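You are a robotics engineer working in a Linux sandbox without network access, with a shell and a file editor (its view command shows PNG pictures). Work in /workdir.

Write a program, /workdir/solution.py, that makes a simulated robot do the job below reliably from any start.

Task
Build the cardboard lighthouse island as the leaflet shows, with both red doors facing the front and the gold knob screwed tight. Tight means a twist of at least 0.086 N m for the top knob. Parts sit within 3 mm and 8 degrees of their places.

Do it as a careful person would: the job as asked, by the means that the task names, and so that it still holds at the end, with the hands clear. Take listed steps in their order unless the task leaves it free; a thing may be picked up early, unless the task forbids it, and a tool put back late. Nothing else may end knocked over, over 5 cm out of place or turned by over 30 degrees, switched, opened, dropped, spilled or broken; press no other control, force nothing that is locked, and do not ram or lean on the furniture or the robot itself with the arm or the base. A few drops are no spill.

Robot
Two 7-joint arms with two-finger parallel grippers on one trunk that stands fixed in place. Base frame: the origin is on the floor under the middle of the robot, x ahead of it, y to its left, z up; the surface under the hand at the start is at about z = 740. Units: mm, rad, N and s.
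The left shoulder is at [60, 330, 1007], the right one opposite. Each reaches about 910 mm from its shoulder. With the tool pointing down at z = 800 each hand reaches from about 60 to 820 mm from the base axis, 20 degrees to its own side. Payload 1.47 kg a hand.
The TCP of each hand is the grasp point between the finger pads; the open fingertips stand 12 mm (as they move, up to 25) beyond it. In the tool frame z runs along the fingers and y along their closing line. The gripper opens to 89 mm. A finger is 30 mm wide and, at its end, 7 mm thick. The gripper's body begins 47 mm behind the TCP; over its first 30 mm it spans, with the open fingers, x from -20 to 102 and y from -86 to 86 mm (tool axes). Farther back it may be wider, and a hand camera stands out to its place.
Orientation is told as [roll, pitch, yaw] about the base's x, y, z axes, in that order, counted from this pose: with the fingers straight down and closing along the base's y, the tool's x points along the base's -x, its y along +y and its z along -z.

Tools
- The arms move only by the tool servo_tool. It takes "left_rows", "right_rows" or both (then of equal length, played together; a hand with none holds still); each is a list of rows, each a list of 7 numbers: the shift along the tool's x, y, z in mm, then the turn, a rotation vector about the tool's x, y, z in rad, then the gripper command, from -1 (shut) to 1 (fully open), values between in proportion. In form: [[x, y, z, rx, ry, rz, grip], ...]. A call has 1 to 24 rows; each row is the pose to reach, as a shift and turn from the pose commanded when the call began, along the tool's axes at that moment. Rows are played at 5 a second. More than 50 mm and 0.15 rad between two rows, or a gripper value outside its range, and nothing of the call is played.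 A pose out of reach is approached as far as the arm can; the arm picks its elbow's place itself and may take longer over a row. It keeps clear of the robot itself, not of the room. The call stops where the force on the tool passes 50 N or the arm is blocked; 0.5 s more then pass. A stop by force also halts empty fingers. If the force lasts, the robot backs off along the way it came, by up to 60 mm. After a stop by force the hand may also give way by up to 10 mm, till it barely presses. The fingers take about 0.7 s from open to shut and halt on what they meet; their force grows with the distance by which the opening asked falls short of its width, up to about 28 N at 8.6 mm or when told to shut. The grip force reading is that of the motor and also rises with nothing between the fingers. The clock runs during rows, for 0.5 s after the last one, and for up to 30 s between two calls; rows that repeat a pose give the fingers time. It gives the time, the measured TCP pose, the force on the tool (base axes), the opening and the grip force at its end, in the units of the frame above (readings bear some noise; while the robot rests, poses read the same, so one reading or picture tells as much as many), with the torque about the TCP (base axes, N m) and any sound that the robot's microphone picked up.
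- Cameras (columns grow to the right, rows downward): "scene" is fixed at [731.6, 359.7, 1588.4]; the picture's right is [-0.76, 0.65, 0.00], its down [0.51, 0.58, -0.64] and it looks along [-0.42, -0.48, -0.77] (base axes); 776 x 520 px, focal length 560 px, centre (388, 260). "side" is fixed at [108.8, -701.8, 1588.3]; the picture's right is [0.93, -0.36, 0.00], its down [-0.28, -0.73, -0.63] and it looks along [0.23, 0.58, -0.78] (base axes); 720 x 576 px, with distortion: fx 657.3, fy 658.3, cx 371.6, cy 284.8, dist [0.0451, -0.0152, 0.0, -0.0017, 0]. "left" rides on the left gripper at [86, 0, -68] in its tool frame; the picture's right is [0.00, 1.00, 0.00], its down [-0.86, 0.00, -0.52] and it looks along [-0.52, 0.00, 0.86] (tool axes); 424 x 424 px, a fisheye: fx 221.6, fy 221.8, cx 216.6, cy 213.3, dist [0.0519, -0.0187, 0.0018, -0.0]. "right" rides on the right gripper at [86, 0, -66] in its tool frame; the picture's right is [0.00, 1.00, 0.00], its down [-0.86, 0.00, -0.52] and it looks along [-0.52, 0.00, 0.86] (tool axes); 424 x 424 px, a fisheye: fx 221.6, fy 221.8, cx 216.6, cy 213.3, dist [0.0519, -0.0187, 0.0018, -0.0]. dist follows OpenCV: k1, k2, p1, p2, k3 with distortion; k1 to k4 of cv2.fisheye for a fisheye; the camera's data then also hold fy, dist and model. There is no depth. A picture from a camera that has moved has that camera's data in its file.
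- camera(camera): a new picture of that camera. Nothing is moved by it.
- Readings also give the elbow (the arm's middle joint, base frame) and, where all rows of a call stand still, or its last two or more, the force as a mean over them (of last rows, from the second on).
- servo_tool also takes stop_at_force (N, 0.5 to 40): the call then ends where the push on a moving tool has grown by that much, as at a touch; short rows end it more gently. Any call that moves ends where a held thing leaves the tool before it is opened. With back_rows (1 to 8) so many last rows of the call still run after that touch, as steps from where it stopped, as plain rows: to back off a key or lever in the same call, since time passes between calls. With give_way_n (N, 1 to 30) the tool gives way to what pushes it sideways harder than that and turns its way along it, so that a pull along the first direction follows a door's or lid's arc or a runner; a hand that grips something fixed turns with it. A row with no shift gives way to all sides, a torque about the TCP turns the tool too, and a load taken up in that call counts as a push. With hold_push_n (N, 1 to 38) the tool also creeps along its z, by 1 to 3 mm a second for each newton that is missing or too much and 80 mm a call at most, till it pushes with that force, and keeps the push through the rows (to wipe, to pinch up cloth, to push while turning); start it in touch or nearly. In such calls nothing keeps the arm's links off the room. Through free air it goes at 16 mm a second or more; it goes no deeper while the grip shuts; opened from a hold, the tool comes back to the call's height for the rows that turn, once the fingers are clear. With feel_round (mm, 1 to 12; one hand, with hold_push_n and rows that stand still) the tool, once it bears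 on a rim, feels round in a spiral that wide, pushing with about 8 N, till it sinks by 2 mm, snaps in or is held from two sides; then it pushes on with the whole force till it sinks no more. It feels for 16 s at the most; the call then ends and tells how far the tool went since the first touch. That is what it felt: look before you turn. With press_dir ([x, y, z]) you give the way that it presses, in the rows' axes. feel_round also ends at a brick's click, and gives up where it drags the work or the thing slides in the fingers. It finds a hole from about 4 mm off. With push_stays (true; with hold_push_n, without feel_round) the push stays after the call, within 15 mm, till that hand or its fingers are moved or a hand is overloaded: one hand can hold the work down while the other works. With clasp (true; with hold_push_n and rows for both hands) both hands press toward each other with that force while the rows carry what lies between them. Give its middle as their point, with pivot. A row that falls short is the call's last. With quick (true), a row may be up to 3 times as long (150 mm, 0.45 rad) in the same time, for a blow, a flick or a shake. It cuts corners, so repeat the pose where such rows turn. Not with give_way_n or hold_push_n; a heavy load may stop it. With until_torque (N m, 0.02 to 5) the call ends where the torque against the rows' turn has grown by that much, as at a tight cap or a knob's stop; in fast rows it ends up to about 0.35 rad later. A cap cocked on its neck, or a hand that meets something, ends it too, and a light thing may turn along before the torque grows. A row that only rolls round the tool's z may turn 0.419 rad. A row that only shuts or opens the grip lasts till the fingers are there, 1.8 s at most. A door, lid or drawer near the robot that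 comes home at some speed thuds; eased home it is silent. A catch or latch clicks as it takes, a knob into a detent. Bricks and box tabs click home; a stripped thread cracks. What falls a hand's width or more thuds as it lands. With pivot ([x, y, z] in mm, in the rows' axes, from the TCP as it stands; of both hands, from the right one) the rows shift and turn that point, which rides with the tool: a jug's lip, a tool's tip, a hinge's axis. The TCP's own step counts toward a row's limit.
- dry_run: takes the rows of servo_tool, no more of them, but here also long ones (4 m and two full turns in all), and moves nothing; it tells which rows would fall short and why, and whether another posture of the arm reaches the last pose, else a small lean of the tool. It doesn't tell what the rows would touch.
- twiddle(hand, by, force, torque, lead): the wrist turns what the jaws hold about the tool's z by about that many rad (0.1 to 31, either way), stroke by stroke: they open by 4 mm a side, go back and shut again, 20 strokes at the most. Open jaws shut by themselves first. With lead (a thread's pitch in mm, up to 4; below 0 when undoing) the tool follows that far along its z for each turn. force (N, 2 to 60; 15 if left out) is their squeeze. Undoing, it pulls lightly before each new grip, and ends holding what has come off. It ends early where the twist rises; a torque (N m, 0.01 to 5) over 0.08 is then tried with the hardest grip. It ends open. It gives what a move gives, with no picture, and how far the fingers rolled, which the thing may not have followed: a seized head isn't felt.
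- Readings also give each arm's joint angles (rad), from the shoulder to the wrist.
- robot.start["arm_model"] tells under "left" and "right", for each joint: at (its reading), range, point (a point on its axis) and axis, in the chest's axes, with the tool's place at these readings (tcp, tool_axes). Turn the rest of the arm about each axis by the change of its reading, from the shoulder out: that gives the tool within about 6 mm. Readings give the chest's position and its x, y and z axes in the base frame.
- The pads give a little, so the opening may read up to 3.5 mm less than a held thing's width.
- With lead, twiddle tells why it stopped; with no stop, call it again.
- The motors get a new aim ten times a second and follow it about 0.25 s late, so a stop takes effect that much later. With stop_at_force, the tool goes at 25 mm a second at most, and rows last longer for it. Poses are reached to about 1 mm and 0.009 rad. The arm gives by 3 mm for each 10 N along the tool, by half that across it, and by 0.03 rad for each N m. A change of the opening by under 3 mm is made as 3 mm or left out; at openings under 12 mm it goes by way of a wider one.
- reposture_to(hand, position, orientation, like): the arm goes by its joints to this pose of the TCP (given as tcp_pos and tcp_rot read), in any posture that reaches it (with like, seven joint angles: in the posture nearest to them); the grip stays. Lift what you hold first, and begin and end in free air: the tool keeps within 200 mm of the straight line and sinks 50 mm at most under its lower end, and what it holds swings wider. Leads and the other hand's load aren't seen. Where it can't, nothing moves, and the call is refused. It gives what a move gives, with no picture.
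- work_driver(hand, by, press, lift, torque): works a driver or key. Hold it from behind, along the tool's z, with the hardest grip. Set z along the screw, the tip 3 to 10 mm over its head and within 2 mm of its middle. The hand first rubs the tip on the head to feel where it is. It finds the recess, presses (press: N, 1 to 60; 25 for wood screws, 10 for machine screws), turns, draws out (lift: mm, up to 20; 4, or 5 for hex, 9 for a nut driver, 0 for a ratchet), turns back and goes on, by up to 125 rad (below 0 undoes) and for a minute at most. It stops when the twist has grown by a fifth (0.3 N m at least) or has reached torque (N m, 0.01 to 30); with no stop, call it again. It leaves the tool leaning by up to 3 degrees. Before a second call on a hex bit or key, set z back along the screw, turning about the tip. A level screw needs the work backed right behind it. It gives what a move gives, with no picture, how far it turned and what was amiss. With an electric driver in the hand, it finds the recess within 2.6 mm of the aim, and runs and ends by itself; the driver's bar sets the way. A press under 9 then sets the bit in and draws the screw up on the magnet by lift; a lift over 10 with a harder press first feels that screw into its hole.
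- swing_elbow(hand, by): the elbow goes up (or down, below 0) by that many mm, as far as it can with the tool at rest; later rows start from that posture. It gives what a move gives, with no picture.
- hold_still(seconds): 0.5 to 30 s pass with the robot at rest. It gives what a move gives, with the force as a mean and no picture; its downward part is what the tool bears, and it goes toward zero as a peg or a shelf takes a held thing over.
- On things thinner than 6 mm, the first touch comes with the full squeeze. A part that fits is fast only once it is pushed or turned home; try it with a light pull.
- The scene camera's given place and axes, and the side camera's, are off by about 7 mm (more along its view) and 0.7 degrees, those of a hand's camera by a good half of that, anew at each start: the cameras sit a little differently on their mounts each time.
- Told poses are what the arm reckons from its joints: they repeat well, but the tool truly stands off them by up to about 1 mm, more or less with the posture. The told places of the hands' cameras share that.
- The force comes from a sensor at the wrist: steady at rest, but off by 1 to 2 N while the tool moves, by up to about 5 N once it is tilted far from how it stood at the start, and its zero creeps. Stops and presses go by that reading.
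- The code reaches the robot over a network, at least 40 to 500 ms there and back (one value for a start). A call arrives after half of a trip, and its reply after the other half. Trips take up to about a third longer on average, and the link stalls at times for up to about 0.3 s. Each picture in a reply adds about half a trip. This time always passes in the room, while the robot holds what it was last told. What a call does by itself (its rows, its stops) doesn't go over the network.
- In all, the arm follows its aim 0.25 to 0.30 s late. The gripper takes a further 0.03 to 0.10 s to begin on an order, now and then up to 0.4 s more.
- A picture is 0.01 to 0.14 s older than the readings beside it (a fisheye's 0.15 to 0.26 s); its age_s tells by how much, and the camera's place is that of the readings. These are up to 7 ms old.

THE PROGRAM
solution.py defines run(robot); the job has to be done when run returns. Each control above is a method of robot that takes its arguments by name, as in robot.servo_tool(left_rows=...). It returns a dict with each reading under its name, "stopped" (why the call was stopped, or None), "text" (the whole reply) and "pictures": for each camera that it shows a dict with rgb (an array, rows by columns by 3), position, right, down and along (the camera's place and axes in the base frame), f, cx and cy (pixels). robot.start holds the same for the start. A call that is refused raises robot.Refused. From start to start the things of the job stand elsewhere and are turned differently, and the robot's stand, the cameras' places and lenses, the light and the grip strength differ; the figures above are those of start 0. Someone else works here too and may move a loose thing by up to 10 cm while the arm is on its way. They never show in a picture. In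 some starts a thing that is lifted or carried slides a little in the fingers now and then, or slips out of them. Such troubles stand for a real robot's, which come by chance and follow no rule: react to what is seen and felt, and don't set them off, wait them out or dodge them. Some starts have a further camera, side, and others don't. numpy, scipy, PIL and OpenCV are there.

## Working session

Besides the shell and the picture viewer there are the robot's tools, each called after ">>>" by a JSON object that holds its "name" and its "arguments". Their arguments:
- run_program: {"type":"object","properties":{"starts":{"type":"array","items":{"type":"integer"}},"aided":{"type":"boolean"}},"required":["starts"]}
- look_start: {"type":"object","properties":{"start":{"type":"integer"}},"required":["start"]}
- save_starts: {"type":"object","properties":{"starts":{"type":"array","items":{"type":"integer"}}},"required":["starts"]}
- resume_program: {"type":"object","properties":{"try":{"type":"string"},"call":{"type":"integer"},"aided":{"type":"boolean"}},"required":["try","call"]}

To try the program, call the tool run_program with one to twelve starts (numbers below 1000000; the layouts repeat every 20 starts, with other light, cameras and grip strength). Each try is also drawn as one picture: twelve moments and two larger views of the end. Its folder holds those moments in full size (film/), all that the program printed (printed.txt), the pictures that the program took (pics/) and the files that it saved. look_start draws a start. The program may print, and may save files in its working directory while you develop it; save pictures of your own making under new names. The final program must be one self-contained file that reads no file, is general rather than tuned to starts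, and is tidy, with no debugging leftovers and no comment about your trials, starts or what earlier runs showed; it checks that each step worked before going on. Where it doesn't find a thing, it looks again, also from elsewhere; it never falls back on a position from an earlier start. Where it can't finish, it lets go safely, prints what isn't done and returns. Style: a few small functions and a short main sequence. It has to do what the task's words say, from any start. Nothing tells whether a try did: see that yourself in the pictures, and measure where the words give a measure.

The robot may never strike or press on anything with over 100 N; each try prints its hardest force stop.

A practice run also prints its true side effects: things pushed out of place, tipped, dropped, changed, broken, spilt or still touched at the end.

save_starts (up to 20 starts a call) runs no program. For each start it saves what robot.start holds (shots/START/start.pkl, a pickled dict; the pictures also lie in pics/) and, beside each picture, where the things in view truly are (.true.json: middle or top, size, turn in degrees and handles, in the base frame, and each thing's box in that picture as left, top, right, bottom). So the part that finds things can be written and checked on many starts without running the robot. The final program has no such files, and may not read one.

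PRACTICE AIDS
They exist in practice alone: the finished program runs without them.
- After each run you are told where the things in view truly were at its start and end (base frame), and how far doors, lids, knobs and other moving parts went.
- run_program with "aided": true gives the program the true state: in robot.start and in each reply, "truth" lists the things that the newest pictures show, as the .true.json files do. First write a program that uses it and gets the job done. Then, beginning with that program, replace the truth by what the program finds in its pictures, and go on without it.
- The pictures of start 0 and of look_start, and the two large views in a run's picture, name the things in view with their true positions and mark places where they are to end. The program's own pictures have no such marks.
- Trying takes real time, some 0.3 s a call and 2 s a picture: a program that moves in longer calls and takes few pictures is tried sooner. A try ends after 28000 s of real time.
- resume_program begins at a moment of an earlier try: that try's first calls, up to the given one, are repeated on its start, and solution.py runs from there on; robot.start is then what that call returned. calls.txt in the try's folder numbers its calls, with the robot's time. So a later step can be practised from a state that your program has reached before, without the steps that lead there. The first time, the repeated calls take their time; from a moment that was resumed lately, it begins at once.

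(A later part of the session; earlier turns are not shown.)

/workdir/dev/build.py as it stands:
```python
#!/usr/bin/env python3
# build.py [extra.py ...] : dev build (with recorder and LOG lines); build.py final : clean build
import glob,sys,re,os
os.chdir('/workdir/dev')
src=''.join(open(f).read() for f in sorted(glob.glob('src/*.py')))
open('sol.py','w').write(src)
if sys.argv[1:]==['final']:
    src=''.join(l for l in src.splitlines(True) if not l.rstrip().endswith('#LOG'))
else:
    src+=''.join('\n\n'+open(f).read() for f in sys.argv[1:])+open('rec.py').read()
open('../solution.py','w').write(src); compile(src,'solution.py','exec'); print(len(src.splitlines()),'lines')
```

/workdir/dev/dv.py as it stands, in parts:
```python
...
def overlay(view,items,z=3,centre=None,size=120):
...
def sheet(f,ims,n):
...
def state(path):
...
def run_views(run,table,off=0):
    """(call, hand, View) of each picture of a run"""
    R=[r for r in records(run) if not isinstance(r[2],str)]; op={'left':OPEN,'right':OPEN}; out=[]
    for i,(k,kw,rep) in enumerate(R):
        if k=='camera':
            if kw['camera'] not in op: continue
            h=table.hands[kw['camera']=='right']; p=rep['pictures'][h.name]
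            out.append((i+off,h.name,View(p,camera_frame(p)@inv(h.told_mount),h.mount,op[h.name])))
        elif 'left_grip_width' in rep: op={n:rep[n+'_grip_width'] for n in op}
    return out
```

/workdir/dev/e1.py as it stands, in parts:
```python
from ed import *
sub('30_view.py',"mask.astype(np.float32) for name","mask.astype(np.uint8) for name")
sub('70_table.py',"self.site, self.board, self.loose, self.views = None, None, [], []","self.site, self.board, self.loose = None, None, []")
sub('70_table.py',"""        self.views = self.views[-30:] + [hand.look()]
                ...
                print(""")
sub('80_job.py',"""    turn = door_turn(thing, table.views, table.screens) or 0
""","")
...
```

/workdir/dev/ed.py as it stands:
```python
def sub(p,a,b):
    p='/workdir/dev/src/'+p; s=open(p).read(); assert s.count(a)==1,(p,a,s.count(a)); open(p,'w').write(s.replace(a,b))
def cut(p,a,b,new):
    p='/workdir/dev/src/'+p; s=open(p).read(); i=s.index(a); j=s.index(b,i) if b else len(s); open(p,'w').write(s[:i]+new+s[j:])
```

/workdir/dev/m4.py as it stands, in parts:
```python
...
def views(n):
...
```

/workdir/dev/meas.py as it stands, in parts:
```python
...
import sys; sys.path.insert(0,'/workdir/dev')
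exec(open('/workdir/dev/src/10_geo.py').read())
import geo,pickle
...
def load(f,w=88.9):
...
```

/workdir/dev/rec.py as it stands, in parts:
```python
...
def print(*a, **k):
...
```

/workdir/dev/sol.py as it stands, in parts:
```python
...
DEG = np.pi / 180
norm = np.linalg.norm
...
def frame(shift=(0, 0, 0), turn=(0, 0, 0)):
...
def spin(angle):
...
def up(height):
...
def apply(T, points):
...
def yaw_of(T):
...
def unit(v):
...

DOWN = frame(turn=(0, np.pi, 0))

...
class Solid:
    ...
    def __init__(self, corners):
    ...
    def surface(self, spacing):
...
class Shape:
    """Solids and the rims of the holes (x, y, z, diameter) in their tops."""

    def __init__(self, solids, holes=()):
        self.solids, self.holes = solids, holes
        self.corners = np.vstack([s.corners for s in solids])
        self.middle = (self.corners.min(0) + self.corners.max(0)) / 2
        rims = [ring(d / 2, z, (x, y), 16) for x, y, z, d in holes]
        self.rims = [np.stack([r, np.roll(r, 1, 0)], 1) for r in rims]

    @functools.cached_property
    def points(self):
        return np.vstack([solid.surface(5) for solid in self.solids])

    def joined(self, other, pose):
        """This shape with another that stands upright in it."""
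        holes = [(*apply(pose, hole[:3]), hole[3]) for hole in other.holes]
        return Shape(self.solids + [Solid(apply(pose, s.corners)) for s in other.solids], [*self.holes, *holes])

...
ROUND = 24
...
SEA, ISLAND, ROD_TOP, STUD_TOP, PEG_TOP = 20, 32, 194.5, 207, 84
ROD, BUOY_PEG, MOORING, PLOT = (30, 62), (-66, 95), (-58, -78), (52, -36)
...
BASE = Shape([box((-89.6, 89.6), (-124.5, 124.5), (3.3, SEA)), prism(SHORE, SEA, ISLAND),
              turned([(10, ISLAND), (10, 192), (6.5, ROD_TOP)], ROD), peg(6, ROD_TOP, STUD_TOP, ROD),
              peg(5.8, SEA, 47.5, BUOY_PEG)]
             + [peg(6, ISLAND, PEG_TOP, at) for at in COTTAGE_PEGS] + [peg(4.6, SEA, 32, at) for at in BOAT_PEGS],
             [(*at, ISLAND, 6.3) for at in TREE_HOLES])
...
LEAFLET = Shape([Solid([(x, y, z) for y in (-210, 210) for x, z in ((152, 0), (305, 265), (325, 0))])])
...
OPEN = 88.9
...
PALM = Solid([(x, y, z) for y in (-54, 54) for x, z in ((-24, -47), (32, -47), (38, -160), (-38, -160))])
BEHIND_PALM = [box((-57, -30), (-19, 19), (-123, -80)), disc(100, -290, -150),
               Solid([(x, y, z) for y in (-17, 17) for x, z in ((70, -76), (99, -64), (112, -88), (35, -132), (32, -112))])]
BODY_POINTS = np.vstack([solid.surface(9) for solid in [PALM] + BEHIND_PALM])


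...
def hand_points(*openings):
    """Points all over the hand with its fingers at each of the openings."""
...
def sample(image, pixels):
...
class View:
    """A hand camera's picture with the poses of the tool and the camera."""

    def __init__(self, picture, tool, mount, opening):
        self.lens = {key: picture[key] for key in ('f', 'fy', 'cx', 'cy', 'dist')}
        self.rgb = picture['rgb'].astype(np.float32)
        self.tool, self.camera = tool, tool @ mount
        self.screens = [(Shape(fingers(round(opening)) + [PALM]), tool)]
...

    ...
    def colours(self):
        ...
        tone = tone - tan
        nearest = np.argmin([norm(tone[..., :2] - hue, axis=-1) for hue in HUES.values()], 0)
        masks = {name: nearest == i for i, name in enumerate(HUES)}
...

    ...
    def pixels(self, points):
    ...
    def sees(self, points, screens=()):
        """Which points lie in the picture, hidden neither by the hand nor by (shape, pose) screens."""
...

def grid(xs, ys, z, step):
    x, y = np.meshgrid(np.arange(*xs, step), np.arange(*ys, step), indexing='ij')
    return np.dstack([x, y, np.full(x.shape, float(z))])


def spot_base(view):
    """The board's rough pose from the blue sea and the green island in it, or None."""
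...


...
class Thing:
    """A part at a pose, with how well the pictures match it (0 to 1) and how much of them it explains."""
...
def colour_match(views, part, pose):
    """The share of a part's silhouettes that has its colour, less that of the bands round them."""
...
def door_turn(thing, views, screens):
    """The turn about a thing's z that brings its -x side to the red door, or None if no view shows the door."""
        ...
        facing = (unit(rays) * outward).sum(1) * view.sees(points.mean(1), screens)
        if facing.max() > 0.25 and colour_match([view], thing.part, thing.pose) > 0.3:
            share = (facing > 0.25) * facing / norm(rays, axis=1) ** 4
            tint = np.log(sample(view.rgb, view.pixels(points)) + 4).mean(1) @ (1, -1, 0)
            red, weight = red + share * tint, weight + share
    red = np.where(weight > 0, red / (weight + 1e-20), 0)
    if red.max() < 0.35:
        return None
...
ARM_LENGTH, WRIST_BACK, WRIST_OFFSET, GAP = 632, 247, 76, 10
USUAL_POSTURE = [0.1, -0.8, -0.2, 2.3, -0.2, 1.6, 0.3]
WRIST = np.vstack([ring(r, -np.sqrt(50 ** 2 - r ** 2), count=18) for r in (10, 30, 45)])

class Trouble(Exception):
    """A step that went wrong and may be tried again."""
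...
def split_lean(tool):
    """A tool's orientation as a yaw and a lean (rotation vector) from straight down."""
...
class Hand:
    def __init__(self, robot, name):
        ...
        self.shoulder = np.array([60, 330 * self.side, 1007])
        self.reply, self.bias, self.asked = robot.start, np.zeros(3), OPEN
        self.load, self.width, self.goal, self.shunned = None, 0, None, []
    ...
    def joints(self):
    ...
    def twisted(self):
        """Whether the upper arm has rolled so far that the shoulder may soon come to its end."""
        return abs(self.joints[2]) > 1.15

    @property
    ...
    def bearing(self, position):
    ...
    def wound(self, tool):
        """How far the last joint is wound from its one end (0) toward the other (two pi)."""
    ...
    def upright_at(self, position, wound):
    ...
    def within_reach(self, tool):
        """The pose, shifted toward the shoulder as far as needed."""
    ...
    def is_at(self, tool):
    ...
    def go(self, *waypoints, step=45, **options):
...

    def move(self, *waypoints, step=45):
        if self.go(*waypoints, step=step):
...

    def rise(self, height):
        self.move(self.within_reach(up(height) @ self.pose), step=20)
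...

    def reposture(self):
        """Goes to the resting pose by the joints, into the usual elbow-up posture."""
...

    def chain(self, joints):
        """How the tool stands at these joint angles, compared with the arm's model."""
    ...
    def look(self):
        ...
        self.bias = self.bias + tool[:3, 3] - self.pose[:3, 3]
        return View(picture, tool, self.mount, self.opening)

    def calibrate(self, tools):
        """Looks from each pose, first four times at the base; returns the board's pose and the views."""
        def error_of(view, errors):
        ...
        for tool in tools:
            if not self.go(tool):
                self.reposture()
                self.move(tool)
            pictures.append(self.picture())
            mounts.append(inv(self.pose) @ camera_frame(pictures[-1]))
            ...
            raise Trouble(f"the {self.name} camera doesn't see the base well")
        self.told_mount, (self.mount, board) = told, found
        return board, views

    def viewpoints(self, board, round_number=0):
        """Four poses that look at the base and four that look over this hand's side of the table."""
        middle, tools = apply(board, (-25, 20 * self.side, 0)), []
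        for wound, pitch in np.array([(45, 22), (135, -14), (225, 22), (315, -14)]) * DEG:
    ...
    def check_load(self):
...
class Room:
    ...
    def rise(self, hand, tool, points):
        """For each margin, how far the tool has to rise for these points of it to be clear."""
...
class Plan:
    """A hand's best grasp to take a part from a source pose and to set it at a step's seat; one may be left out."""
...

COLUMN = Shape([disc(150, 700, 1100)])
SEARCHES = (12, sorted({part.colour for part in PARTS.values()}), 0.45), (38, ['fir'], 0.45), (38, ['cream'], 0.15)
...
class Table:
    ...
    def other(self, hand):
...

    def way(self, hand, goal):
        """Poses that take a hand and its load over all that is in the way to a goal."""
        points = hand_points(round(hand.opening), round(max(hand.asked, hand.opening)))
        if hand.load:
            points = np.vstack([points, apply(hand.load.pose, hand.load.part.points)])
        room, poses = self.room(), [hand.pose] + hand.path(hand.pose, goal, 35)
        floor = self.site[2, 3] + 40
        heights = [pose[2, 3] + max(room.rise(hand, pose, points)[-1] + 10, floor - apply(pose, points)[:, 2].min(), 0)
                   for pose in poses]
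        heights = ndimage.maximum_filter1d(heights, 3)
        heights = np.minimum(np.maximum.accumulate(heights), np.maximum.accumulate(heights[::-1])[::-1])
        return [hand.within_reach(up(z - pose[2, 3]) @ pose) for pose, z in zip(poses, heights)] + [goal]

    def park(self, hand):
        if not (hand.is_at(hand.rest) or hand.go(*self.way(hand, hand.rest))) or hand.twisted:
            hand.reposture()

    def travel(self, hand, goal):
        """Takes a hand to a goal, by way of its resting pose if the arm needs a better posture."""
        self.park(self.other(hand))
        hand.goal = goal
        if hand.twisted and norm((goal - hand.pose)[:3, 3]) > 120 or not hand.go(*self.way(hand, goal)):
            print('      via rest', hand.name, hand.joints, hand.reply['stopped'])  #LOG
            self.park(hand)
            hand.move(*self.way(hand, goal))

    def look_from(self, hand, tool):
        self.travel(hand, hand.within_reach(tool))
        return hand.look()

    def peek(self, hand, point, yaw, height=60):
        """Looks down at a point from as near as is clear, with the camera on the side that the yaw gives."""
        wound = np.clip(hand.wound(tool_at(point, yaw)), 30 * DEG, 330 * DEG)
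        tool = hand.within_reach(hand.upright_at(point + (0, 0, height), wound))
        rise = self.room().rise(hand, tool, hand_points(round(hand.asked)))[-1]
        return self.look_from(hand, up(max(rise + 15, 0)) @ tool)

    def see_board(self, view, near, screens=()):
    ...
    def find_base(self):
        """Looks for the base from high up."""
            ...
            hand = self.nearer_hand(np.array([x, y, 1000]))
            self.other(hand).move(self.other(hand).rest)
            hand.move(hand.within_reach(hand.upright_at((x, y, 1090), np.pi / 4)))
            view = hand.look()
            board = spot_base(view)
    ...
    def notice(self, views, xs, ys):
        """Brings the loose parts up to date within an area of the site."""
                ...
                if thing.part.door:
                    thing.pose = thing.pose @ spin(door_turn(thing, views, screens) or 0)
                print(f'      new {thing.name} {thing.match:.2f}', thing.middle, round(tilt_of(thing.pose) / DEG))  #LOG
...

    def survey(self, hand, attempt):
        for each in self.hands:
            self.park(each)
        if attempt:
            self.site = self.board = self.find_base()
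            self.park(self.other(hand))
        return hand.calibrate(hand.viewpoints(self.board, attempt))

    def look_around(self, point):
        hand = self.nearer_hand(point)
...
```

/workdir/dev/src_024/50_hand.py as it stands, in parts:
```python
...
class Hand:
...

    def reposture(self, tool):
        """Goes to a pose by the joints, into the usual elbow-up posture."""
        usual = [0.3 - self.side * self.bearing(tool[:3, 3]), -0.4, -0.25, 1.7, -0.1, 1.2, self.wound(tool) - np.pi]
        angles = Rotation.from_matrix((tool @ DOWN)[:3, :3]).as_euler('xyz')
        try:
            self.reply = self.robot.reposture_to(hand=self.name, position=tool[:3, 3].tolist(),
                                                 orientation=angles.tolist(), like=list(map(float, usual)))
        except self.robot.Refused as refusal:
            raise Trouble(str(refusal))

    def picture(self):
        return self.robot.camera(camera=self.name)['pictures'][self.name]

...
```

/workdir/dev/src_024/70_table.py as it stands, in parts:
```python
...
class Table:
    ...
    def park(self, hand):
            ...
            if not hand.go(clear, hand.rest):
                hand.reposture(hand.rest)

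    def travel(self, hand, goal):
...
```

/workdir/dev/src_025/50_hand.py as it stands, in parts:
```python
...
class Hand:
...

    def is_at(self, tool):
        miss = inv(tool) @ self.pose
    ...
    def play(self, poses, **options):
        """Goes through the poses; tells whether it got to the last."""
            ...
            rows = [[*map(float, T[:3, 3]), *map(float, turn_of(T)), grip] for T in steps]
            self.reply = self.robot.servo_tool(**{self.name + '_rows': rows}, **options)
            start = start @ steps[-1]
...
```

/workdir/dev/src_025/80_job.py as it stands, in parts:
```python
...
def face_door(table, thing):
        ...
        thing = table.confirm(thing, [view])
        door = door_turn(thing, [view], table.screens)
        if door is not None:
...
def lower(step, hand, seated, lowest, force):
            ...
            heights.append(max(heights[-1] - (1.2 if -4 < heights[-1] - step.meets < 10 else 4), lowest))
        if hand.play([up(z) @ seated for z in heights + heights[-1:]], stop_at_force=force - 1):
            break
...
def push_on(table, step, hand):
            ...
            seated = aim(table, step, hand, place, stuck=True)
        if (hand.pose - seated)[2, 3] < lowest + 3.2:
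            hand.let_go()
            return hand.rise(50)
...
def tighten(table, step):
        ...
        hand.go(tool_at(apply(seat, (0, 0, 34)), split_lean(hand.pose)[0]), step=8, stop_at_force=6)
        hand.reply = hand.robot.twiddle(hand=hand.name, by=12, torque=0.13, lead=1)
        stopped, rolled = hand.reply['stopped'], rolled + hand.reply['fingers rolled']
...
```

```bash
cd /workdir/dev && tail -42 ../runs/025_start51/log.txt | cut -c1-150 | head -30; cat ../runs/025_start51/states.txt | tail -3; cat > t7.py <<'EOF'
from dv import *
for path in ('025_start51/state_1.pkl','025_start41/state_11.pkl'):
    t,=state(path)
    step=t.steps[0]
    print(step.name,t.board[:3,3],yaw_of(t.board)/DEG,t.site[:3,3],[(x.name,x.middle) for x in t.loose if x.name==step.name], apply(t.board,(*ROD,0)))
    for th in [x for x in t.loose if x.name==step.name]:
        room=t.room(without=th)
        for h in t.hands:
            for src,seat in ((th.pose,None),(None,t.board@step.place),(th.pose,t.board@step.place)):
                p=Plan(h,room,step,src,seat)
                print(h.name,src is not None,seat is not None,round(p.cost,1),(split_lean(p.take)[1]/DEG,round(h.wound(p.take)/DEG)) if p else None)
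EOF
python3 t7.py
```

```text
      push left 18.4 lowest 18.0 meets 11.6 [ 0.4  -0.21] [-0.2, -0.8, 0.2]
      board 0.71 n 1490 [ 0.03 -0.13  0.08] [-3.3   3.79  0.37]
      seated 0.61 [-0.07 -0.06 -0.24] [ 0.04  0.72 -0.01]
== chimney pot 478 1349
      again chimney pot 0.67>0.69 [-0.64  0.37 -0.  ]
Trouble with the chimney pot: no grasp reaches the chimney pot.
      board 0.69 n 1894 [ 1.33  1.75 -0.12] [-3.82  2.6  -1.32]
      seated 0.00 [-0.16  0.03 -0.07] [-0.04  0.07 -0.05]
      again chimney pot 0.69>0.71 [ 0.85 -0.36 -0.  ]
Trouble with the chimney pot: no grasp reaches the chimney pot.
      board 0.63 n 1612 [-0.32 -0.15  0.34] [-3.25  0.03 -0.13]
      seated 0.00 [-1.22  0.57  2.3 ] [-0.45  0.17  0.03]
      again chimney pot 0.71>0.70 [ 0.02  0.37 -0.  ]
Trouble with the chimney pot: no grasp reaches the chimney pot.
      board 0.67 n 1886 [-0.37 -0.34  0.55] [-2.61 -1.79  0.2 ]
      seated 0.00 [-0.39  0.07  2.64] [-0.17 -0.42 -0.14]
      again chimney pot 0.70>0.68 [-0.43 -0.52 -0.  ]
Trouble with the chimney pot: no grasp reaches the chimney pot.
      board 0.69 n 1902 [-0.32 -0.03 -0.29] [ 2.36 -1.96  1.23]
      seated 0.00 [-0.25 -3.73  1.94] [ 0.98 -0.   -0.07]
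      via rest left [-1.58 -0.73  1.87  1.66  0.72  1.31  0.02] None
      again chimney pot 0.68>0.69 [ 0.13  0.23 -0.  ]
Trouble with the chimney pot: no grasp reaches the chimney pot.
      board 0.65 n 1735 [ 0.47 -0.49 -0.61] [ 4.41  2.79 -1.87]
      seated 0.00 [ 0.24 -0.46  1.42] [ 0.36  0.08 -0.  ]
      via rest left [-1.53 -0.96  1.73  1.69  0.98  1.38  0.89] None
      again chimney pot 0.69>0.65 [-0.16 -0.18 -0.  ]
Trouble with the chimney pot: no grasp reaches the chimney pot.
      board 0.58 n 1465 [ 0.37  0.66 -0.93] [4.95 2.77 0.42]
      seated 0.00 [-0.8  -0.46  1.06] [ 0.28 -0.34  0.08]
3 424
2 454
1 478
chimney pot [472.98  59.84 748.78] -5.285330645037024 [464.74  45.52 748.78] [('chimney pot', array([593.13, 142.25, 756.78]))] [508.57 118.81 748.78]
left True False 12 None
left False True 1.1 (array([0., 0., 0.]), 135)
left True True 12 None
right True False 12 None
right False True 1.1 (array([0., 0., 0.]), 296)
right True True 12 None
tower roof [ 628.66 -164.85  749.  ] -11.831382357744959 [ 615.08 -104.83  748.94] [('tower roof', array([641.59,  85.94, 755.94]))] [ 670.73 -110.32  749.  ]
left True False 1.4 (array([-0.01, -0.03, -0.  ]), 174)
left False True 2.3 (array([-20.01, -22.35,  -0.  ]), 174)
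left True True 12 None
right True False 12 None
right False True 1.1 (array([-0.,  0.,  0.]), 182)
right True True 12 None
```

View /workdir/runs/025_start51/film.png

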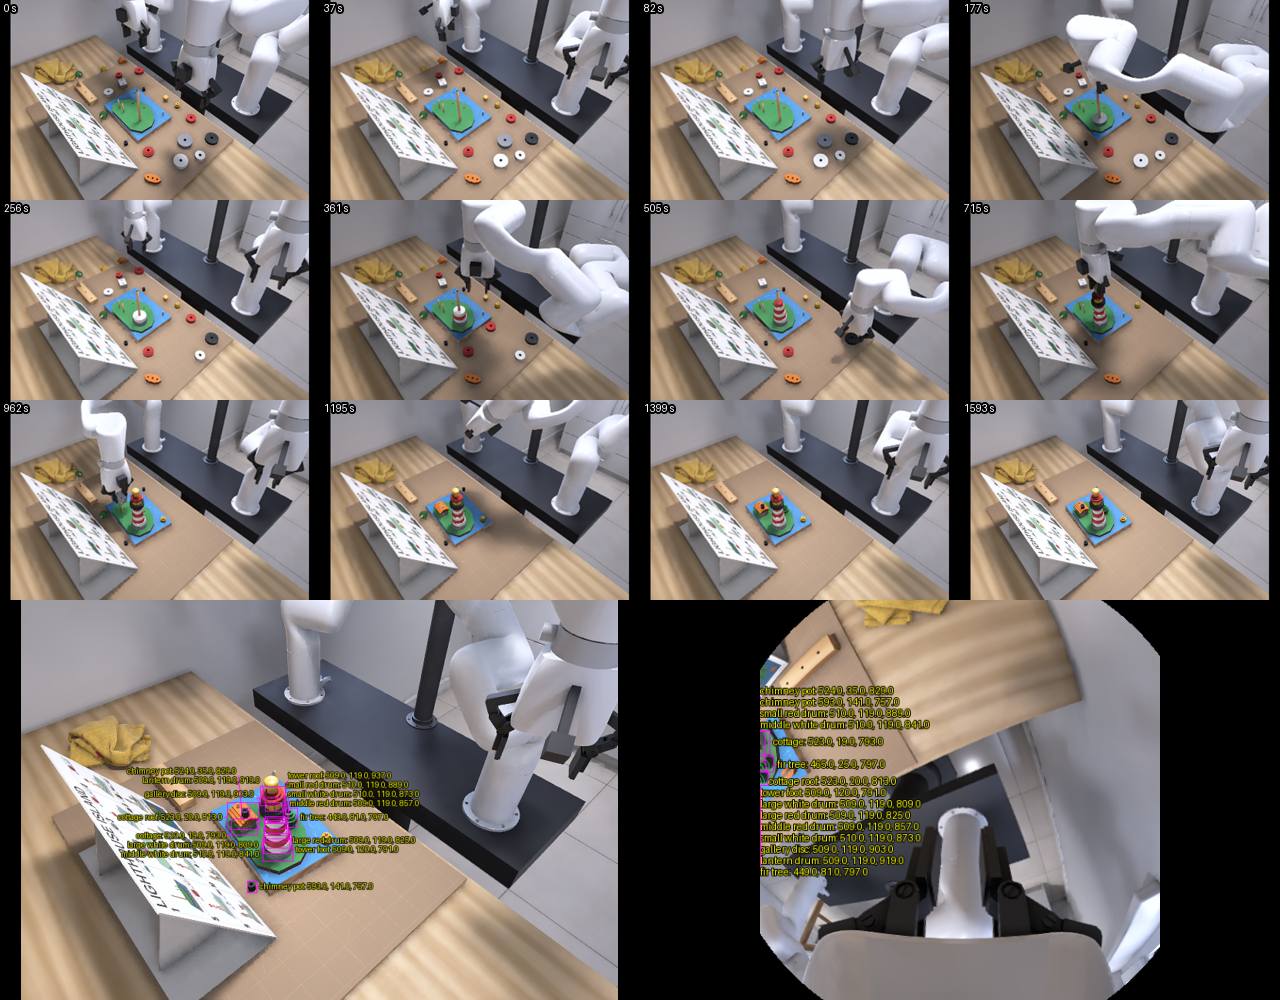

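```bash
cd /workdir/dev && cat > e.py <<'EOF'
from ed import *
# ---- posture
sub('50_hand.py',"USUAL_POSTURE = [0.1, -0.8, -0.2, 2.3, -0.2, 1.6, 0.3]\n","")
sub('50_hand.py','''        """Whether the upper arm has rolled so far that the shoulder may soon come to its end."""
        return abs(self.joints[2]) > 1.15
''','''        """Whether the upper arm has rolled away from the elbow-up posture, in which the arm is steadiest."""
        return abs(self.joints[2]) > 0.8

    @property
    def points(self):
        """Points all over the hand and its load, in the tool's frame."""
        points = hand_points(round(self.opening), round(max(self.asked, self.opening)))
        return np.vstack([points, apply(self.load.pose, self.load.part.points)]) if self.load else points
''')
cut('50_hand.py',"    def reposture(self):","    def chain(",'''    def reposture(self, tool):
        """Goes to a pose by the joints, into the elbow-up posture. The way there has to be free all round."""
        angles = Rotation.from_matrix((tool @ DOWN)[:3, :3]).as_euler('xyz')
        like = [0.15 - self.side * self.bearing(tool[:3, 3]), 0, 0, 1.7, 0, 1.3, self.wound(tool) - np.pi]
        try:
            self.reply = self.robot.reposture_to(hand=self.name, position=tool[:3, 3].tolist(),
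                                                 orientation=angles.tolist(), like=like)
        except self.robot.Refused as refusal:
            print('      refused', refusal, self.pose[:3, 3], tool[:3, 3], self.joints)  #LOG
            self.move(tool)

''')
sub('50_hand.py','''    def calibrate(self, tools):
        """Looks from each pose, first four times at the base; returns the board's pose and the views."""''','''    def calibrate(self, tools, travel):
        """Travels to each pose and looks, first four times at the base; returns the board's pose and the views."""''')
sub('50_hand.py','''            if not self.go(tool):
                self.reposture()
                self.move(tool)
''','''            travel(self, tool)
''')
sub('50_hand.py','''        self.told_mount, (self.mount, board) = told, found
        return board, views
''','''        self.told_mount, (self.mount, board) = told, found
        self.tan = np.median(np.vstack([view.mat_tones(board) for view in views]), 0)
        for view in views:
            view.tan = self.tan
        return board, views
''')
sub('50_hand.py',"return View(picture, tool, self.mount, self.opening)","return View(picture, tool, self.mount, self.opening, self.tan)")
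sub('50_hand.py',"self.reply, self.bias, self.asked = robot.start, np.zeros(3), OPEN","self.reply, self.bias, self.asked, self.tan = robot.start, np.zeros(3), OPEN, None")
cut('70_table.py',"    def way(self","    def look_from(",'''    def way(self, hand, goal):
        """Poses that take a hand and its load over all that is in the way to a goal."""
        room, points, poses = self.room(), hand.points, [hand.pose] + hand.path(hand.pose, goal, 35)
        floor = self.site[2, 3] + 40
        heights = [pose[2, 3] + max(room.rise(hand, pose, points)[-1] + 10, floor - apply(pose, points)[:, 2].min(), 0)
                   for pose in poses]
        heights = ndimage.maximum_filter1d(heights, 3)
        heights = np.minimum(np.maximum.accumulate(heights), np.maximum.accumulate(heights[::-1])[::-1])
        return [hand.within_reach(up(z - pose[2, 3]) @ pose) for pose, z in zip(poses, heights)] + [goal]

    def aloft(self, hand, tool):
        """The pose, raised till the hand and its load are well above everything."""
        return hand.within_reach(up(max(self.site[2, 3] + ALOFT - apply(tool, hand.points)[:, 2].min(), 0)) @ tool)

    def reach(self, hand, goal):
        """Takes a hand to a goal: low for a load or a short way, else high up and by the joints."""
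        start = hand.pose
        if hand.load or norm((goal - start)[:3, 3]) < 120 and not hand.twisted:
            if hand.go(*self.way(hand, goal)) or hand.reply['stopped']:
                return hand.arrive(goal)
            print('      short', hand.name, hand.joints)  #LOG
            hand.go(*self.way(hand, start))
        hand.move(*self.way(hand, self.aloft(hand, hand.pose)))
        hand.reposture(self.aloft(hand, goal))
        if not hand.is_at(goal):
            hand.move(*self.way(hand, goal))

    def park(self, hand):
        if not hand.is_at(hand.rest):
            self.reach(hand, hand.rest)

    def travel(self, hand, goal):
        self.park(self.other(hand))
        hand.goal = goal
        self.reach(hand, goal)

''')
cut('50_hand.py',"    def move(self","    def rise(",'''    def arrive(self, tool):
        """Makes sure that the last move has ended at a pose."""
        if not self.reply['stopped'] and not self.is_at(tool) and norm((self.pose - tool)[:3, 3]) < 12:
            self.go(tool)
        if self.load:
            self.check_load()
        if not self.is_at(tool):
            raise Trouble(f"the {self.name} hand didn't arrive ({self.reply['stopped'] or 'out of reach'})")

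    def move(self, *waypoints, step=45):
        self.go(*waypoints, step=step)
        self.arrive(waypoints[-1])

''')
sub('70_table.py',"COLUMN = Shape(","ALOFT = 300\nCOLUMN = Shape(")
sub('70_table.py','''            self.other(hand).move(self.other(hand).rest)
            hand.move(hand.within_reach(hand.upright_at((x, y, 1090), np.pi / 4)))
''','''            self.other(hand).reposture(self.other(hand).rest)
            hand.reposture(hand.within_reach(hand.upright_at((x, y, 1090), np.pi / 4)))
''')
sub('70_table.py',"            hand.reposture()\n        self.site","            hand.reposture(hand.rest)\n        self.site")
cut('70_table.py',"    def survey(self","    def look_around",'''    def survey(self, hand, attempt):
        if attempt:
            self.park(hand)
            self.site = self.board = self.find_base()
        return hand.calibrate(hand.viewpoints(self.board, attempt), self.travel)

''')
# ---- colours
sub('30_view.py',"def __init__(self, picture, tool, mount, opening):","def __init__(self, picture, tool, mount, opening, tan=None):")
sub('30_view.py','''poses of the tool and the camera."""''','''poses of the tool and the camera; tan is the mat's usual tone in it."""''')
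sub('30_view.py',"self.tool, self.camera = tool, tool @ mount","self.tool, self.camera, self.tan = tool, tool @ mount, tan")
cut('30_view.py',"    @functools.cached_property\n    def colours","        nearest = np.argmin",'''    def tones(self):
        """Two measures of hue and one of brightness for each pixel."""
        smooth = cv2.GaussianBlur(self.rgb, (0, 0), 0.7)
        red, green, blue = np.moveaxis(np.log(smooth + 4) + 0.45 * (smooth / 255) ** 6, -1, 0)
        return np.dstack([red - green, green - blue, (red + green + blue) / 3])

    def mat_tones(self, board):
        points = apply(board, grid((-200, 140), (-350, 350), 0, 8).reshape(-1, 3))
        return sample(self.tones(), self.pixels(points))[self.sees(points, [(BASE, board), (LEAFLET, board)]), 0]

    @functools.cached_property
    def colours(self):
        """A mask for each colour of the parts, judged against the tan of the mat."""
        tone = self.tones() - self.tan
        near = tone[(norm(tone[..., :2], axis=-1) < 0.07) & (abs(tone[..., 2]) < 0.7)]
        tone = tone - (np.median(near, 0) if len(near) > 3000 else 0)
''')
sub('40_find.py',"        if facing.max() > 0.25 and colour_match([view], thing.part, thing.pose) > 0.3:","        if facing.max() > 0.25:")
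sub('40_find.py',".mean(1) @ (1, -1, 0)\n",".mean(1) @ (1, -1, 0) - view.tan[0]\n")
sub('40_find.py',"if red.max() < 0.35:","if red.max() < 0.25:")
sub('70_table.py',"                    thing.pose = thing.pose @ spin(door_turn(thing, views, screens) or 0)","                    showing = [view for view in views if colour_match([view], thing.part, thing.pose) > 0.3]\n                    thing.pose = thing.pose @ spin(door_turn(thing, showing, screens) or 0)")
# ---- palm
sub('20_kit.py',"BODY_POINTS = np.vstack([solid.surface(9) for solid in [PALM] + BEHIND_PALM])","BODY_POINTS = np.vstack([solid.surface(9) for solid in [PALM] + BEHIND_PALM]\n                        + [grid((-24, 33), (-32, 33), -47, 4).reshape(-1, 3)])")
cut('30_view.py',"def grid(xs","def spot_base","")
sub('10_geo.py',"DOWN = frame(",'''def grid(xs, ys, z, step):
    x, y = np.meshgrid(np.arange(*xs, step), np.arange(*ys, step), indexing='ij')
    return np.dstack([x, y, np.full(x.shape, float(z))])


DOWN = frame(''')
EOF
python3 e.py && python3 build.py && sed -i 's/View(p,camera_frame(p)@inv(h.told_mount),h.mount,op\[h.name\])/View(p,camera_frame(p)@inv(h.told_mount),h.mount,op[h.name],getattr(h,"tan",None))/' dv.py && cat > t7.py <<'EOF'
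from dv import *
import sol
for s in (41,44,45,50,51,53,55,56):
    run=f'025_start{s}'
    t,=state(run+'/state_20.pkl')
    V=run_views(run,t)
    pts=apply(t.site,grid((-200,140),(-350,350),0,6).reshape(-1,3))
    for n in ('left','right'):
        vs=[v for i,m,v in V if m==n]
        tan=np.median(np.vstack([v.mat_tones(t.site) for v in vs[:8]]),0); o=[]
        for v in vs:
            v.tan=tan
            ok=v.sees(pts,t.screens)
            if ok.sum()<300: continue
            T=v.tones(); px=v.pixels(pts[ok]); w=1/norm(pts[ok]-v.camera[:3,3],axis=1)**3
            k=np.random.choice(len(px),3000,p=w/w.sum())
            m=np.median(sample(T,px[k][:,None])[:,0],0)
            tone=T-tan; near = tone[(norm(tone[..., :2], axis=-1) < 0.07) & (abs(tone[..., 2]) < 0.7)]
            o.append(tan+(np.median(near, 0) if len(near) > 3000 else 0)-m)
        o=np.array(o); print(s,n,tan,o.min(0),o.max(0))
EOF
python3 t7.py
```

```text
1641 linesTraceback (most recent call last):
  File "/workdir/dev/t7.py", line 10, in <module>
    tan=np.median(np.vstack([v.mat_tones(t.site) for v in vs[:8]]),0); o=[]
                  ~~~~~~~~~^^^^^^^^^^^^^^^^^^^^^^^^^^^^^^^^^^^^^^^
    return _nx.concatenate(arrs, 0, dtype=dtype, casting=casting)
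           ~~~~~~~~~~~~~~~^^^^^^^^^^^^^^^^^^^^^^^^^^^^^^^^^^^^^^^
ValueError: all the input array dimensions except for the concatenation axis must match exactly, but along dimension 1, the array at index 0 has size 2712 and the array at index 1 has size 2148
```

```bash
cd /workdir/dev && python3 - <<'EOF'
from ed import *
sub('30_view.py',"(LEAFLET, board)]), 0]","(LEAFLET, board)])]")
EOF
python3 build.py && python3 t7.py
```

```text
1641 lines
41 left [0.22 0.17 5.12] [-0.17 -0.07 -0.41] [0.02 0.02 0.1 ]
41 right [0.2  0.21 4.91] [-0.03 -0.   -0.27] [0.15 0.02 0.26]
44 left [0.14 0.13 4.88] [-0.01 -0.   -0.19] [0.02 0.02 0.19]
44 right [0.2  0.15 4.97] [-0.05 -0.02 -0.23] [0.02 0.02 0.19]
45 left [0.23 0.18 4.67] [-0.02 -0.01 -0.04] [0.   0.01 0.07]
45 right [0.25 0.21 4.62] [-0.02 -0.01 -0.23] [0.02 0.04 0.16]
50 left [0.15 0.1  4.87] [-0.01 -0.   -0.01] [0.01 0.01 0.22]
50 right [0.19 0.11 5.03] [-0.02 -0.   -0.11] [0.02 0.01 0.3 ]
51 left [0.17 0.12 4.89] [-0.02 -0.   -0.07] [0.01 0.01 0.18]
51 right [0.15 0.12 4.96] [-0.04 -0.   -0.29] [0.02 0.02 0.17]
53 left [0.15 0.16 4.94] [-0.01 -0.   -0.06] [0.01 0.01 0.29]
53 right [0.14 0.15 4.96] [-0.01 -0.   -0.11] [0.02 0.01 0.2 ]
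55 left [0.21 0.22 4.87] [-0.01 -0.   -0.04] [0.02 0.02 0.29]
55 right [0.22 0.22 5.01] [-0.02  0.   -0.11] [0.03 0.02 0.32]
56 left [0.24 0.15 5.09] [-0.12 -0.04 -0.28] [0.03 0.02 0.22]
56 right [0.22 0.16 5.04] [-0.08 -0.03 -0.29] [0.03 0.01 0.41]
```

```bash
cd /workdir/dev && cat >> dv.py <<'EOF'
def with_tan(run,t,off=0):
    V=run_views(run,t,off)
    for h in t.hands:
        if getattr(h,'tan',None) is None: h.tan=np.median(np.vstack([v.mat_tones(t.site) for v in [v for i,m,v in V if m==h.name][:8]]),0)
        for i,m,v in V:
            if m==h.name: v.tan=h.tan
    return V
def calls(run): return {int(l.split()[0]):int(l.split()[1]) for l in open(f'/workdir/runs/{run}/states.txt')}
EOF
cat > t7.py <<'EOF'
from dv import *
def reds(thing,view,screens):
    depth, half_width, height = thing.part.door
    turns = np.arange(0, 360, 30 if thing.part.turns==ROUND else 180) * DEG
    patch = grid((-half_width, half_width + 1), (3, height - 1), -depth, 2).reshape(-1, 3)[:, (2, 0, 1)]
    points = np.array([apply(thing.pose @ spin(turn), patch) for turn in turns])
    outward = unit(points.mean(1) - apply(thing.pose, (0, 0, patch[:, 2].mean())))
    rays = view.camera[:3, 3] - points.mean(1)
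    facing = (unit(rays) * outward).sum(1) * view.sees(points.mean(1), screens)
    tint = np.log(sample(view.rgb, view.pixels(points)) + 4).mean(1) @ (1, -1, 0) - view.tan[0]
    return np.where(facing>0.25,tint,np.nan)
for s in (44,45,50,51,53,56):
    run=f'025_start{s}'; c=calls(run)
    t,=state(run+'/state_7.pkl'); V=with_tan(run,t)
    for name,pose,a,b in (('cottage',[x for x in t.loose if x.name=='cottage'][0].pose,0,c[7]+3),('cottage',t.board@t.steps[0].place,c[7]+16,c.get(6,c[7]+90)),('tower foot',t.board@frame((*ROD,ISLAND)),c[7]-20,c[7]+90)):
        th=Thing(name,pose)
        r=np.array([reds(th,v,t.screens if name=='cottage' else []) for i,n,v in V if a<=i<=b and norm(v.camera[:3,3]-th.middle)<330])
        if name!='cottage': r=np.c_[r[:,0],np.nanmax(r[:,2:-1],1)]
        print(s,name,[np.round(np.sort(x[~np.isnan(x)])[[0,len(x[~np.isnan(x)])//2,-1]],2) if (~np.isnan(x)).any() else None for x in r.T])
EOF
python3 t7.py 2>&1 | grep -v Warn
```

```text
  if name!='cottage': r=np.c_[r[:,0],np.nanmax(r[:,2:-1],1)]
44 cottage [array([0.32, 0.54, 0.54]), array([-0.14, -0.13, -0.1 ])]
44 cottage [array([-0.15,  0.41,  0.44]), array([-0.22, -0.22, -0.22])]
44 tower foot [array([0.16, 0.2 , 0.26]), array([-0.46, -0.35, -0.21])]
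45 cottage [array([0.56, 0.65, 0.65]), array([-0.14, -0.14, -0.14])]
45 cottage [array([0.47, 0.69, 0.9 ]), array([-0.26, -0.21, -0.17])]
45 tower foot [array([0.56, 0.56, 0.56]), array([-0.27, -0.21, -0.13])]
50 cottage [array([0.28, 0.45, 0.45]), array([-0.16, -0.14, -0.14])]
50 cottage [array([0.21, 0.47, 0.5 ]), array([-0.3, -0.3, -0.3])]
50 tower foot [array([0.36, 0.37, 0.44]), array([-0.59, -0.4 , -0.1 ])]
51 cottage [None, array([-0.06, -0.05, -0.04])]
51 cottage [array([0.13, 0.55, 0.57]), None]
51 tower foot [array([0.28, 0.4 , 0.44]), array([-0.4 , -0.33, -0.22])]
53 cottage [array([0.34, 0.34, 0.34]), array([-0.1, -0.1, -0.1])]
53 cottage [array([0.48, 0.48, 0.48]), None]
53 tower foot [array([-0.17,  0.18,  0.35]), array([-0.42, -0.35, -0.21])]
56 cottage [array([0.52, 0.62, 0.62]), array([-0.14, -0.14, -0.13])]
56 cottage [array([0.12, 0.46, 0.48]), array([-0.32, -0.32, -0.32])]
56 tower foot [array([0.16, 0.36, 0.37]), array([-0.46, -0.36, -0.23])]
```

```bash
cd /workdir/dev && python3 - <<'EOF'
from ed import *
sub('40_find.py',"if red.max() < 0.25:","if red.max() < 0.12:")
EOF
python3 build.py; python3 show.py 025_start55 212 230 | cut -c1-230; cat > t7.py <<'EOF'
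from dv import *
run='025_start55'; t,=state(run+'/state_11.pkl'); V=with_tan(run,t)
sheet('/workdir/v/a.png',[overlay(v,[],4,apply(v.tool,(0,0,20)),160) for i,n,v in V[-2:]],2)
EOF
python3 t7.py
```

```text
1641 lines
212 servo left (4, [0.32, -0.15, 22.52, 0.0, 0.0, -0.0, 0.17]) {'stop_at_force': 5} 
    t 546.9 [601.0, 200.5, 775.3] [-0.004, 0.002, 2.892] F [0.2, -0.1, 0.1] T [0.01, 0.05, 0.0] w 52.1 0.1
    > left joints allow a turn about the tool's z of: [3.665, -3.665]
213 servo left (2, [0.0, 0.0, -0.0, -0.0, 0.0, 0.0, -0.16])  
    t 548.5 [601.0, 200.4, 775.5] [-0.004, 0.002, 2.892] F [0.0, -0.4, 0.4] T [0.03, 0.02, 0.01] w 40.8 8.4
    > left joints allow a turn about the tool's z of: [3.665, -3.665]
214 servo left (4, [0.05, -0.11, -24.0, 0.0, -0.0, -0.0, -0.16])  
    t 550.1 [600.4, 200.7, 799.7] [-0.004, 0.002, 2.892] F [0.2, -0.2, 0.3] T [0.03, 0.04, 0.01] w 40.8 8.7
    > left joints allow a turn about the tool's z of: [3.665, -3.665]
215 servo left (13, [32.02, 139.66, -203.29, 0.0, -0.0, -0.24, -0.16])  
    t 553.6 [597.9, 56.7, 1002.8] [-0.005, 0.001, -3.14] F [-0.1, -0.1, 0.3] T [0.02, 0.0, 0.01] w 40.8 8.6
    > left joints allow a turn about the tool's z of: [3.665, -2.793]
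216 camera left
217 servo left (3, [-1.59, 0.68, 11.72, 0.0, 0.01, 0.01, -0.16])  
    t 555.9 [596.5, 55.7, 990.1] [-0.012, 0.007, 3.126] F [-0.1, -0.2, 0.1] T [0.02, -0.01, 0.01] w 40.8 7.8
    > left joints allow a turn about the tool's z of: [3.665, -2.793]
218 servo left (19, [-0.43, 0.05, 35.02, -0.0, 0.0, -0.01, -0.16]) {'stop_at_force': 3.0} 
    t 560.4 [595.7, 56.7, 960.9] [-0.005, 0.014, 3.135] F [0.4, -0.4, 0.0] T [0.06, -0.02, 0.01] w 40.5 8.1
    > left joints allow a turn about the tool's z of: [3.665, -2.793]
    > stopped in row 18 (left hand): the force on the tool changed by as much as was asked; the commanded pose now lies on the row's line, as far along as the tool got
219 servo left (6, [0.0, 0.0, 0.0, 0.0, 0.0, 0.0, -0.16]) {'hold_push_n': 4.0, 'press_dir': [-0.01, 0.0, 1.0]} 
    t 562.5 [595.8, 56.6, 960.4] [-0.005, 0.014, 3.135] F [-1.7, 0.9, 3.9] T [0.06, 0.0, 0.0] w 40.5 7.5
    > left joints allow a turn about the tool's z of: [3.665, -2.793]
220 camera left
```

View /workdir/v/a.png

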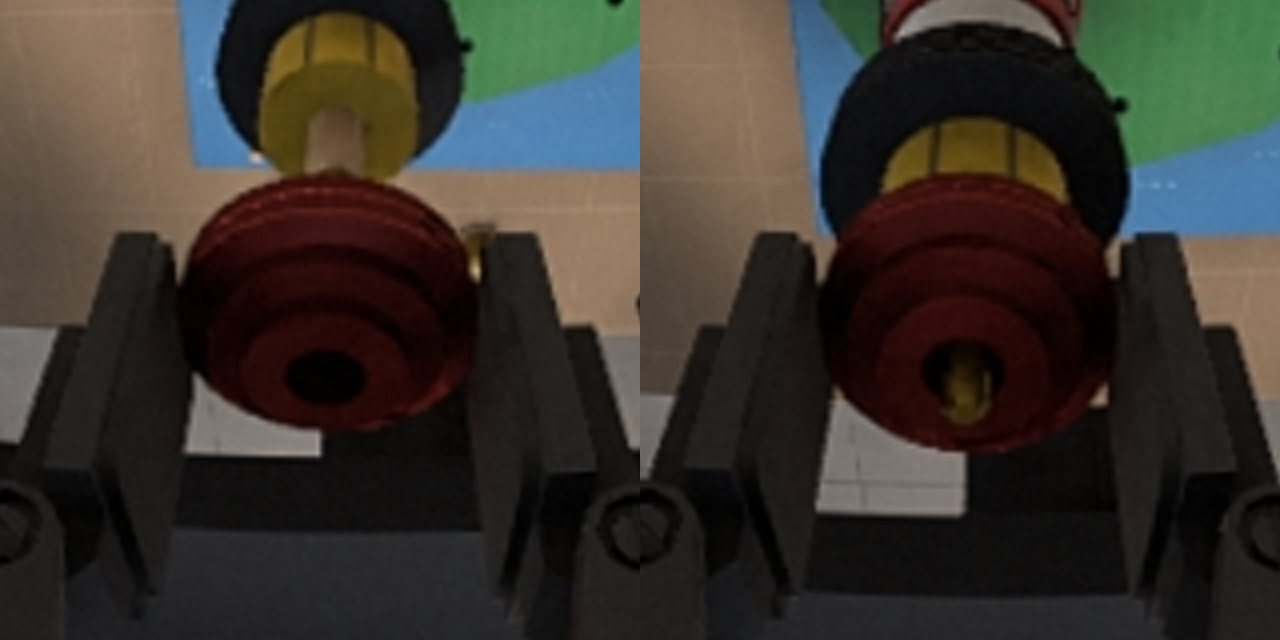

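```bash
cd /workdir/dev && cat > e.py <<'EOF'
from ed import *
sub('50_hand.py','''    def is_at(self, tool):''','''    def order(self, control, **arguments):
        try:
            self.reply = getattr(self.robot, control)(**arguments)
        except self.robot.Refused as refusal:
            raise Trouble(f'{control} was refused ({refusal})')

    def is_at(self, tool):''')
sub('50_hand.py',"self.reply = self.robot.servo_tool(**{self.name + '_rows': rows}, **options)","self.order('servo_tool', **{self.name + '_rows': rows}, **options)")
sub('50_hand.py','''            self.reply = self.robot.reposture_to(hand=self.name, position=tool[:3, 3].tolist(),
                                                 orientation=angles.tolist(), like=like)
        except self.robot.Refused as refusal:''','''            self.order('reposture_to', hand=self.name, position=tool[:3, 3].tolist(), orientation=angles.tolist(),
                       like=like)
        except Trouble as refusal:''')
sub('80_job.py',"hand.reply = hand.robot.twiddle(hand=hand.name, by=12, torque=0.13, lead=1)","hand.order('twiddle', hand=hand.name, by=12, torque=0.13, lead=1)")
sub('80_job.py',"if hand.play([up(z) @ seated for z in heights + heights[-1:]], stop_at_force=force - 1):","if hand.go(*[up(z) @ seated for z in heights], stop_at_force=force - 1):")
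sub('80_job.py',"        if (hand.pose - seated)[2, 3] < lowest + 3.2:\n","        if (hand.pose - seated)[2, 3] < max(lowest + 3.2, step.caught if on else 0):\n")
sub('80_job.py',"door = door_turn(thing, [view], table.screens)","others = [(other.part, other.pose) for other in table.loose if other is not thing]\n        door = door_turn(thing, [view], table.screens + others)")
EOF
python3 e.py; python3 build.py; sed -n '/== sail/,$p' ../runs/025_start53/log.txt | cut -c1-170 | head -40; cat ../runs/025_start53/states.txt | tail -2
```

```text
1648 lines
== sail 328 887
      again sail 0.56>0.52 [-0.06 -0.62 -0.32]
   plan right cost -0.1 match 0.52 lean 3 wound 86 [ 0.  0. 79.] [ 573.7 -423.8  798.9] tilt 3
      grip 6 6.1 21.9 [0.6, 1.0, -0.7]
      via rest right [-0.62 -0.36  1.01  2.49  0.39  0.88 -1.44] stopped in row 11 (right hand): the held thing left the tool; the commanded pose is now the measured one
Trouble with the sail: the sail slipped out.
      board 0.70 n 1277 [-0.44  0.    1.33] [-1.43 -0.17 -2.79]
      seated 0.03 [ 0.   -0.04 -0.3 ] [ 0.9   0.65 -0.77]
      via rest left [ 2.7  -0.58 -1.32  1.98 -0.97  1.35 -1.55] None
      again chimney pot 0.71>0.57 [ 0.81  1.25 -0.  ]
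      again chimney pot 0.86>0.65 [ 0.42  0.27 -0.  ]
      again fir tree 0.54>0.57 [ 0.39 -0.23  0.04]
      new sail 0.26 [ 439.97 -229.63  770.07] 90
      again sail 0.26>0.00 [ 0.11 -0.79 -2.57]
      again chimney pot 0.57>0.53 [-0.92  0.23 -0.  ]
      again fir tree 0.57>0.59 [ 0.42  0.26 -0.5 ]
      new sail 0.46 [ 438.18 -263.38  757.54] 97
Trouble with the sail: the sail is no longer where it was.
      board 0.68 n 1288 [ 0.74 -0.48  1.06] [2.25 0.05 2.48]
      seated 0.00 [ 0.33 -0.27  1.47] [-0.31  0.69  4.79]
      via rest right [-1.28 -1.55  1.17  2.36  1.25  1.83  1.6 ] None
      again sail 0.46>0.31 [-0.11  1.28  1.65]
      new sail 0.48 [ 436.48 -261.46  754.67] 105
Trouble with the sail: no grasp reaches the sail.
      board 0.73 n 1146 [ 0.76 -0.01  0.7 ] [ 1.76  0.98 -0.55]
      seated 0.00 [-0.09  0.08  1.61] [-1.03  0.22 -2.69]
      via rest right [-1.3  -1.59  1.15  2.35  1.28  1.87  0.58] None
      again sail 0.48>0.57 [-0.05 -2.31 -1.64]
Trouble with the sail: no grasp reaches the sail.
      board 0.74 n 1120 [-0.02  0.32  0.74] [-0.89  3.9  -1.07]
      seated 0.05 [-0.05  0.53 -2.31] [-1.06  0.43  5.44]
      via rest right [-1.26 -1.49  1.18  2.36  1.24  1.78 -0.39] None
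      again sail 0.57>0.58 [ 0.16 -0.49 -0.37]
Trouble with the sail: no grasp reaches the sail.
      board 0.83 n 793 [0.27 0.37 0.75] [-0.48  4.38 -0.33]
      seated 0.00 [ 0.3  -0.39  3.33] [-1.22 -0.17  3.02]
      via rest right [-1.17 -1.23  1.24  2.37  1.1   1.55 -1.3 ] None
      again sail 0.58>0.59 [-0.21 -0.42 -0.42]
Trouble with the sail: no grasp reaches the sail.
      board 0.76 n 889 [-0.81  0.58  1.14] [2.25 2.89 0.1 ]
7 305
6 328
```

```bash
cd /workdir/dev && cat > t7.py <<'EOF'
from dv import *
run='025_start53'; t,=state(run+'/state_6.pkl'); V=with_tan(run,t)
t.loose=[x for x in t.loose if x.name!='sail']
vs=[(i,v) for i,n,v in V if i>345 and norm(v.tool[:3,3]-(437,-262,800))<110]
print([i for i,v in vs])
vs=[v for i,v in vs]
t.notice(vs[:4],(-100,100),(-260,-80))
th=[x for x in t.loose if x.name=='sail'][0]
print(th.pose,t.board[:3,3],apply(th.pose,[(0,0,0),(0,0,72),(0,-31,23)]))
sheet('/workdir/v/a.png',[overlay(v,[(th.part,th.pose)] if k%2 else [],4,th.middle,120) for k,v in enumerate(vs[:8])],4)
EOF
python3 t7.py
```

```text
[371, 373, 385, 387, 394, 396, 403, 405, 412, 414, 421, 423, 430, 432, 439, 441]
      new sail 0.59 [ 436.44 -264.09  752.62] 105
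[[   0.48   -0.85    0.21  412.8 ]
 [  -0.14   -0.31   -0.94 -227.08]
 [   0.87    0.42   -0.26  771.45]
 [   0.      0.      0.      1.  ]] [ 464.62 -103.63  748.82] [[ 412.8  -227.08  771.45]
 [ 427.85 -294.91  752.54]
 [ 444.04 -239.23  752.31]]
```

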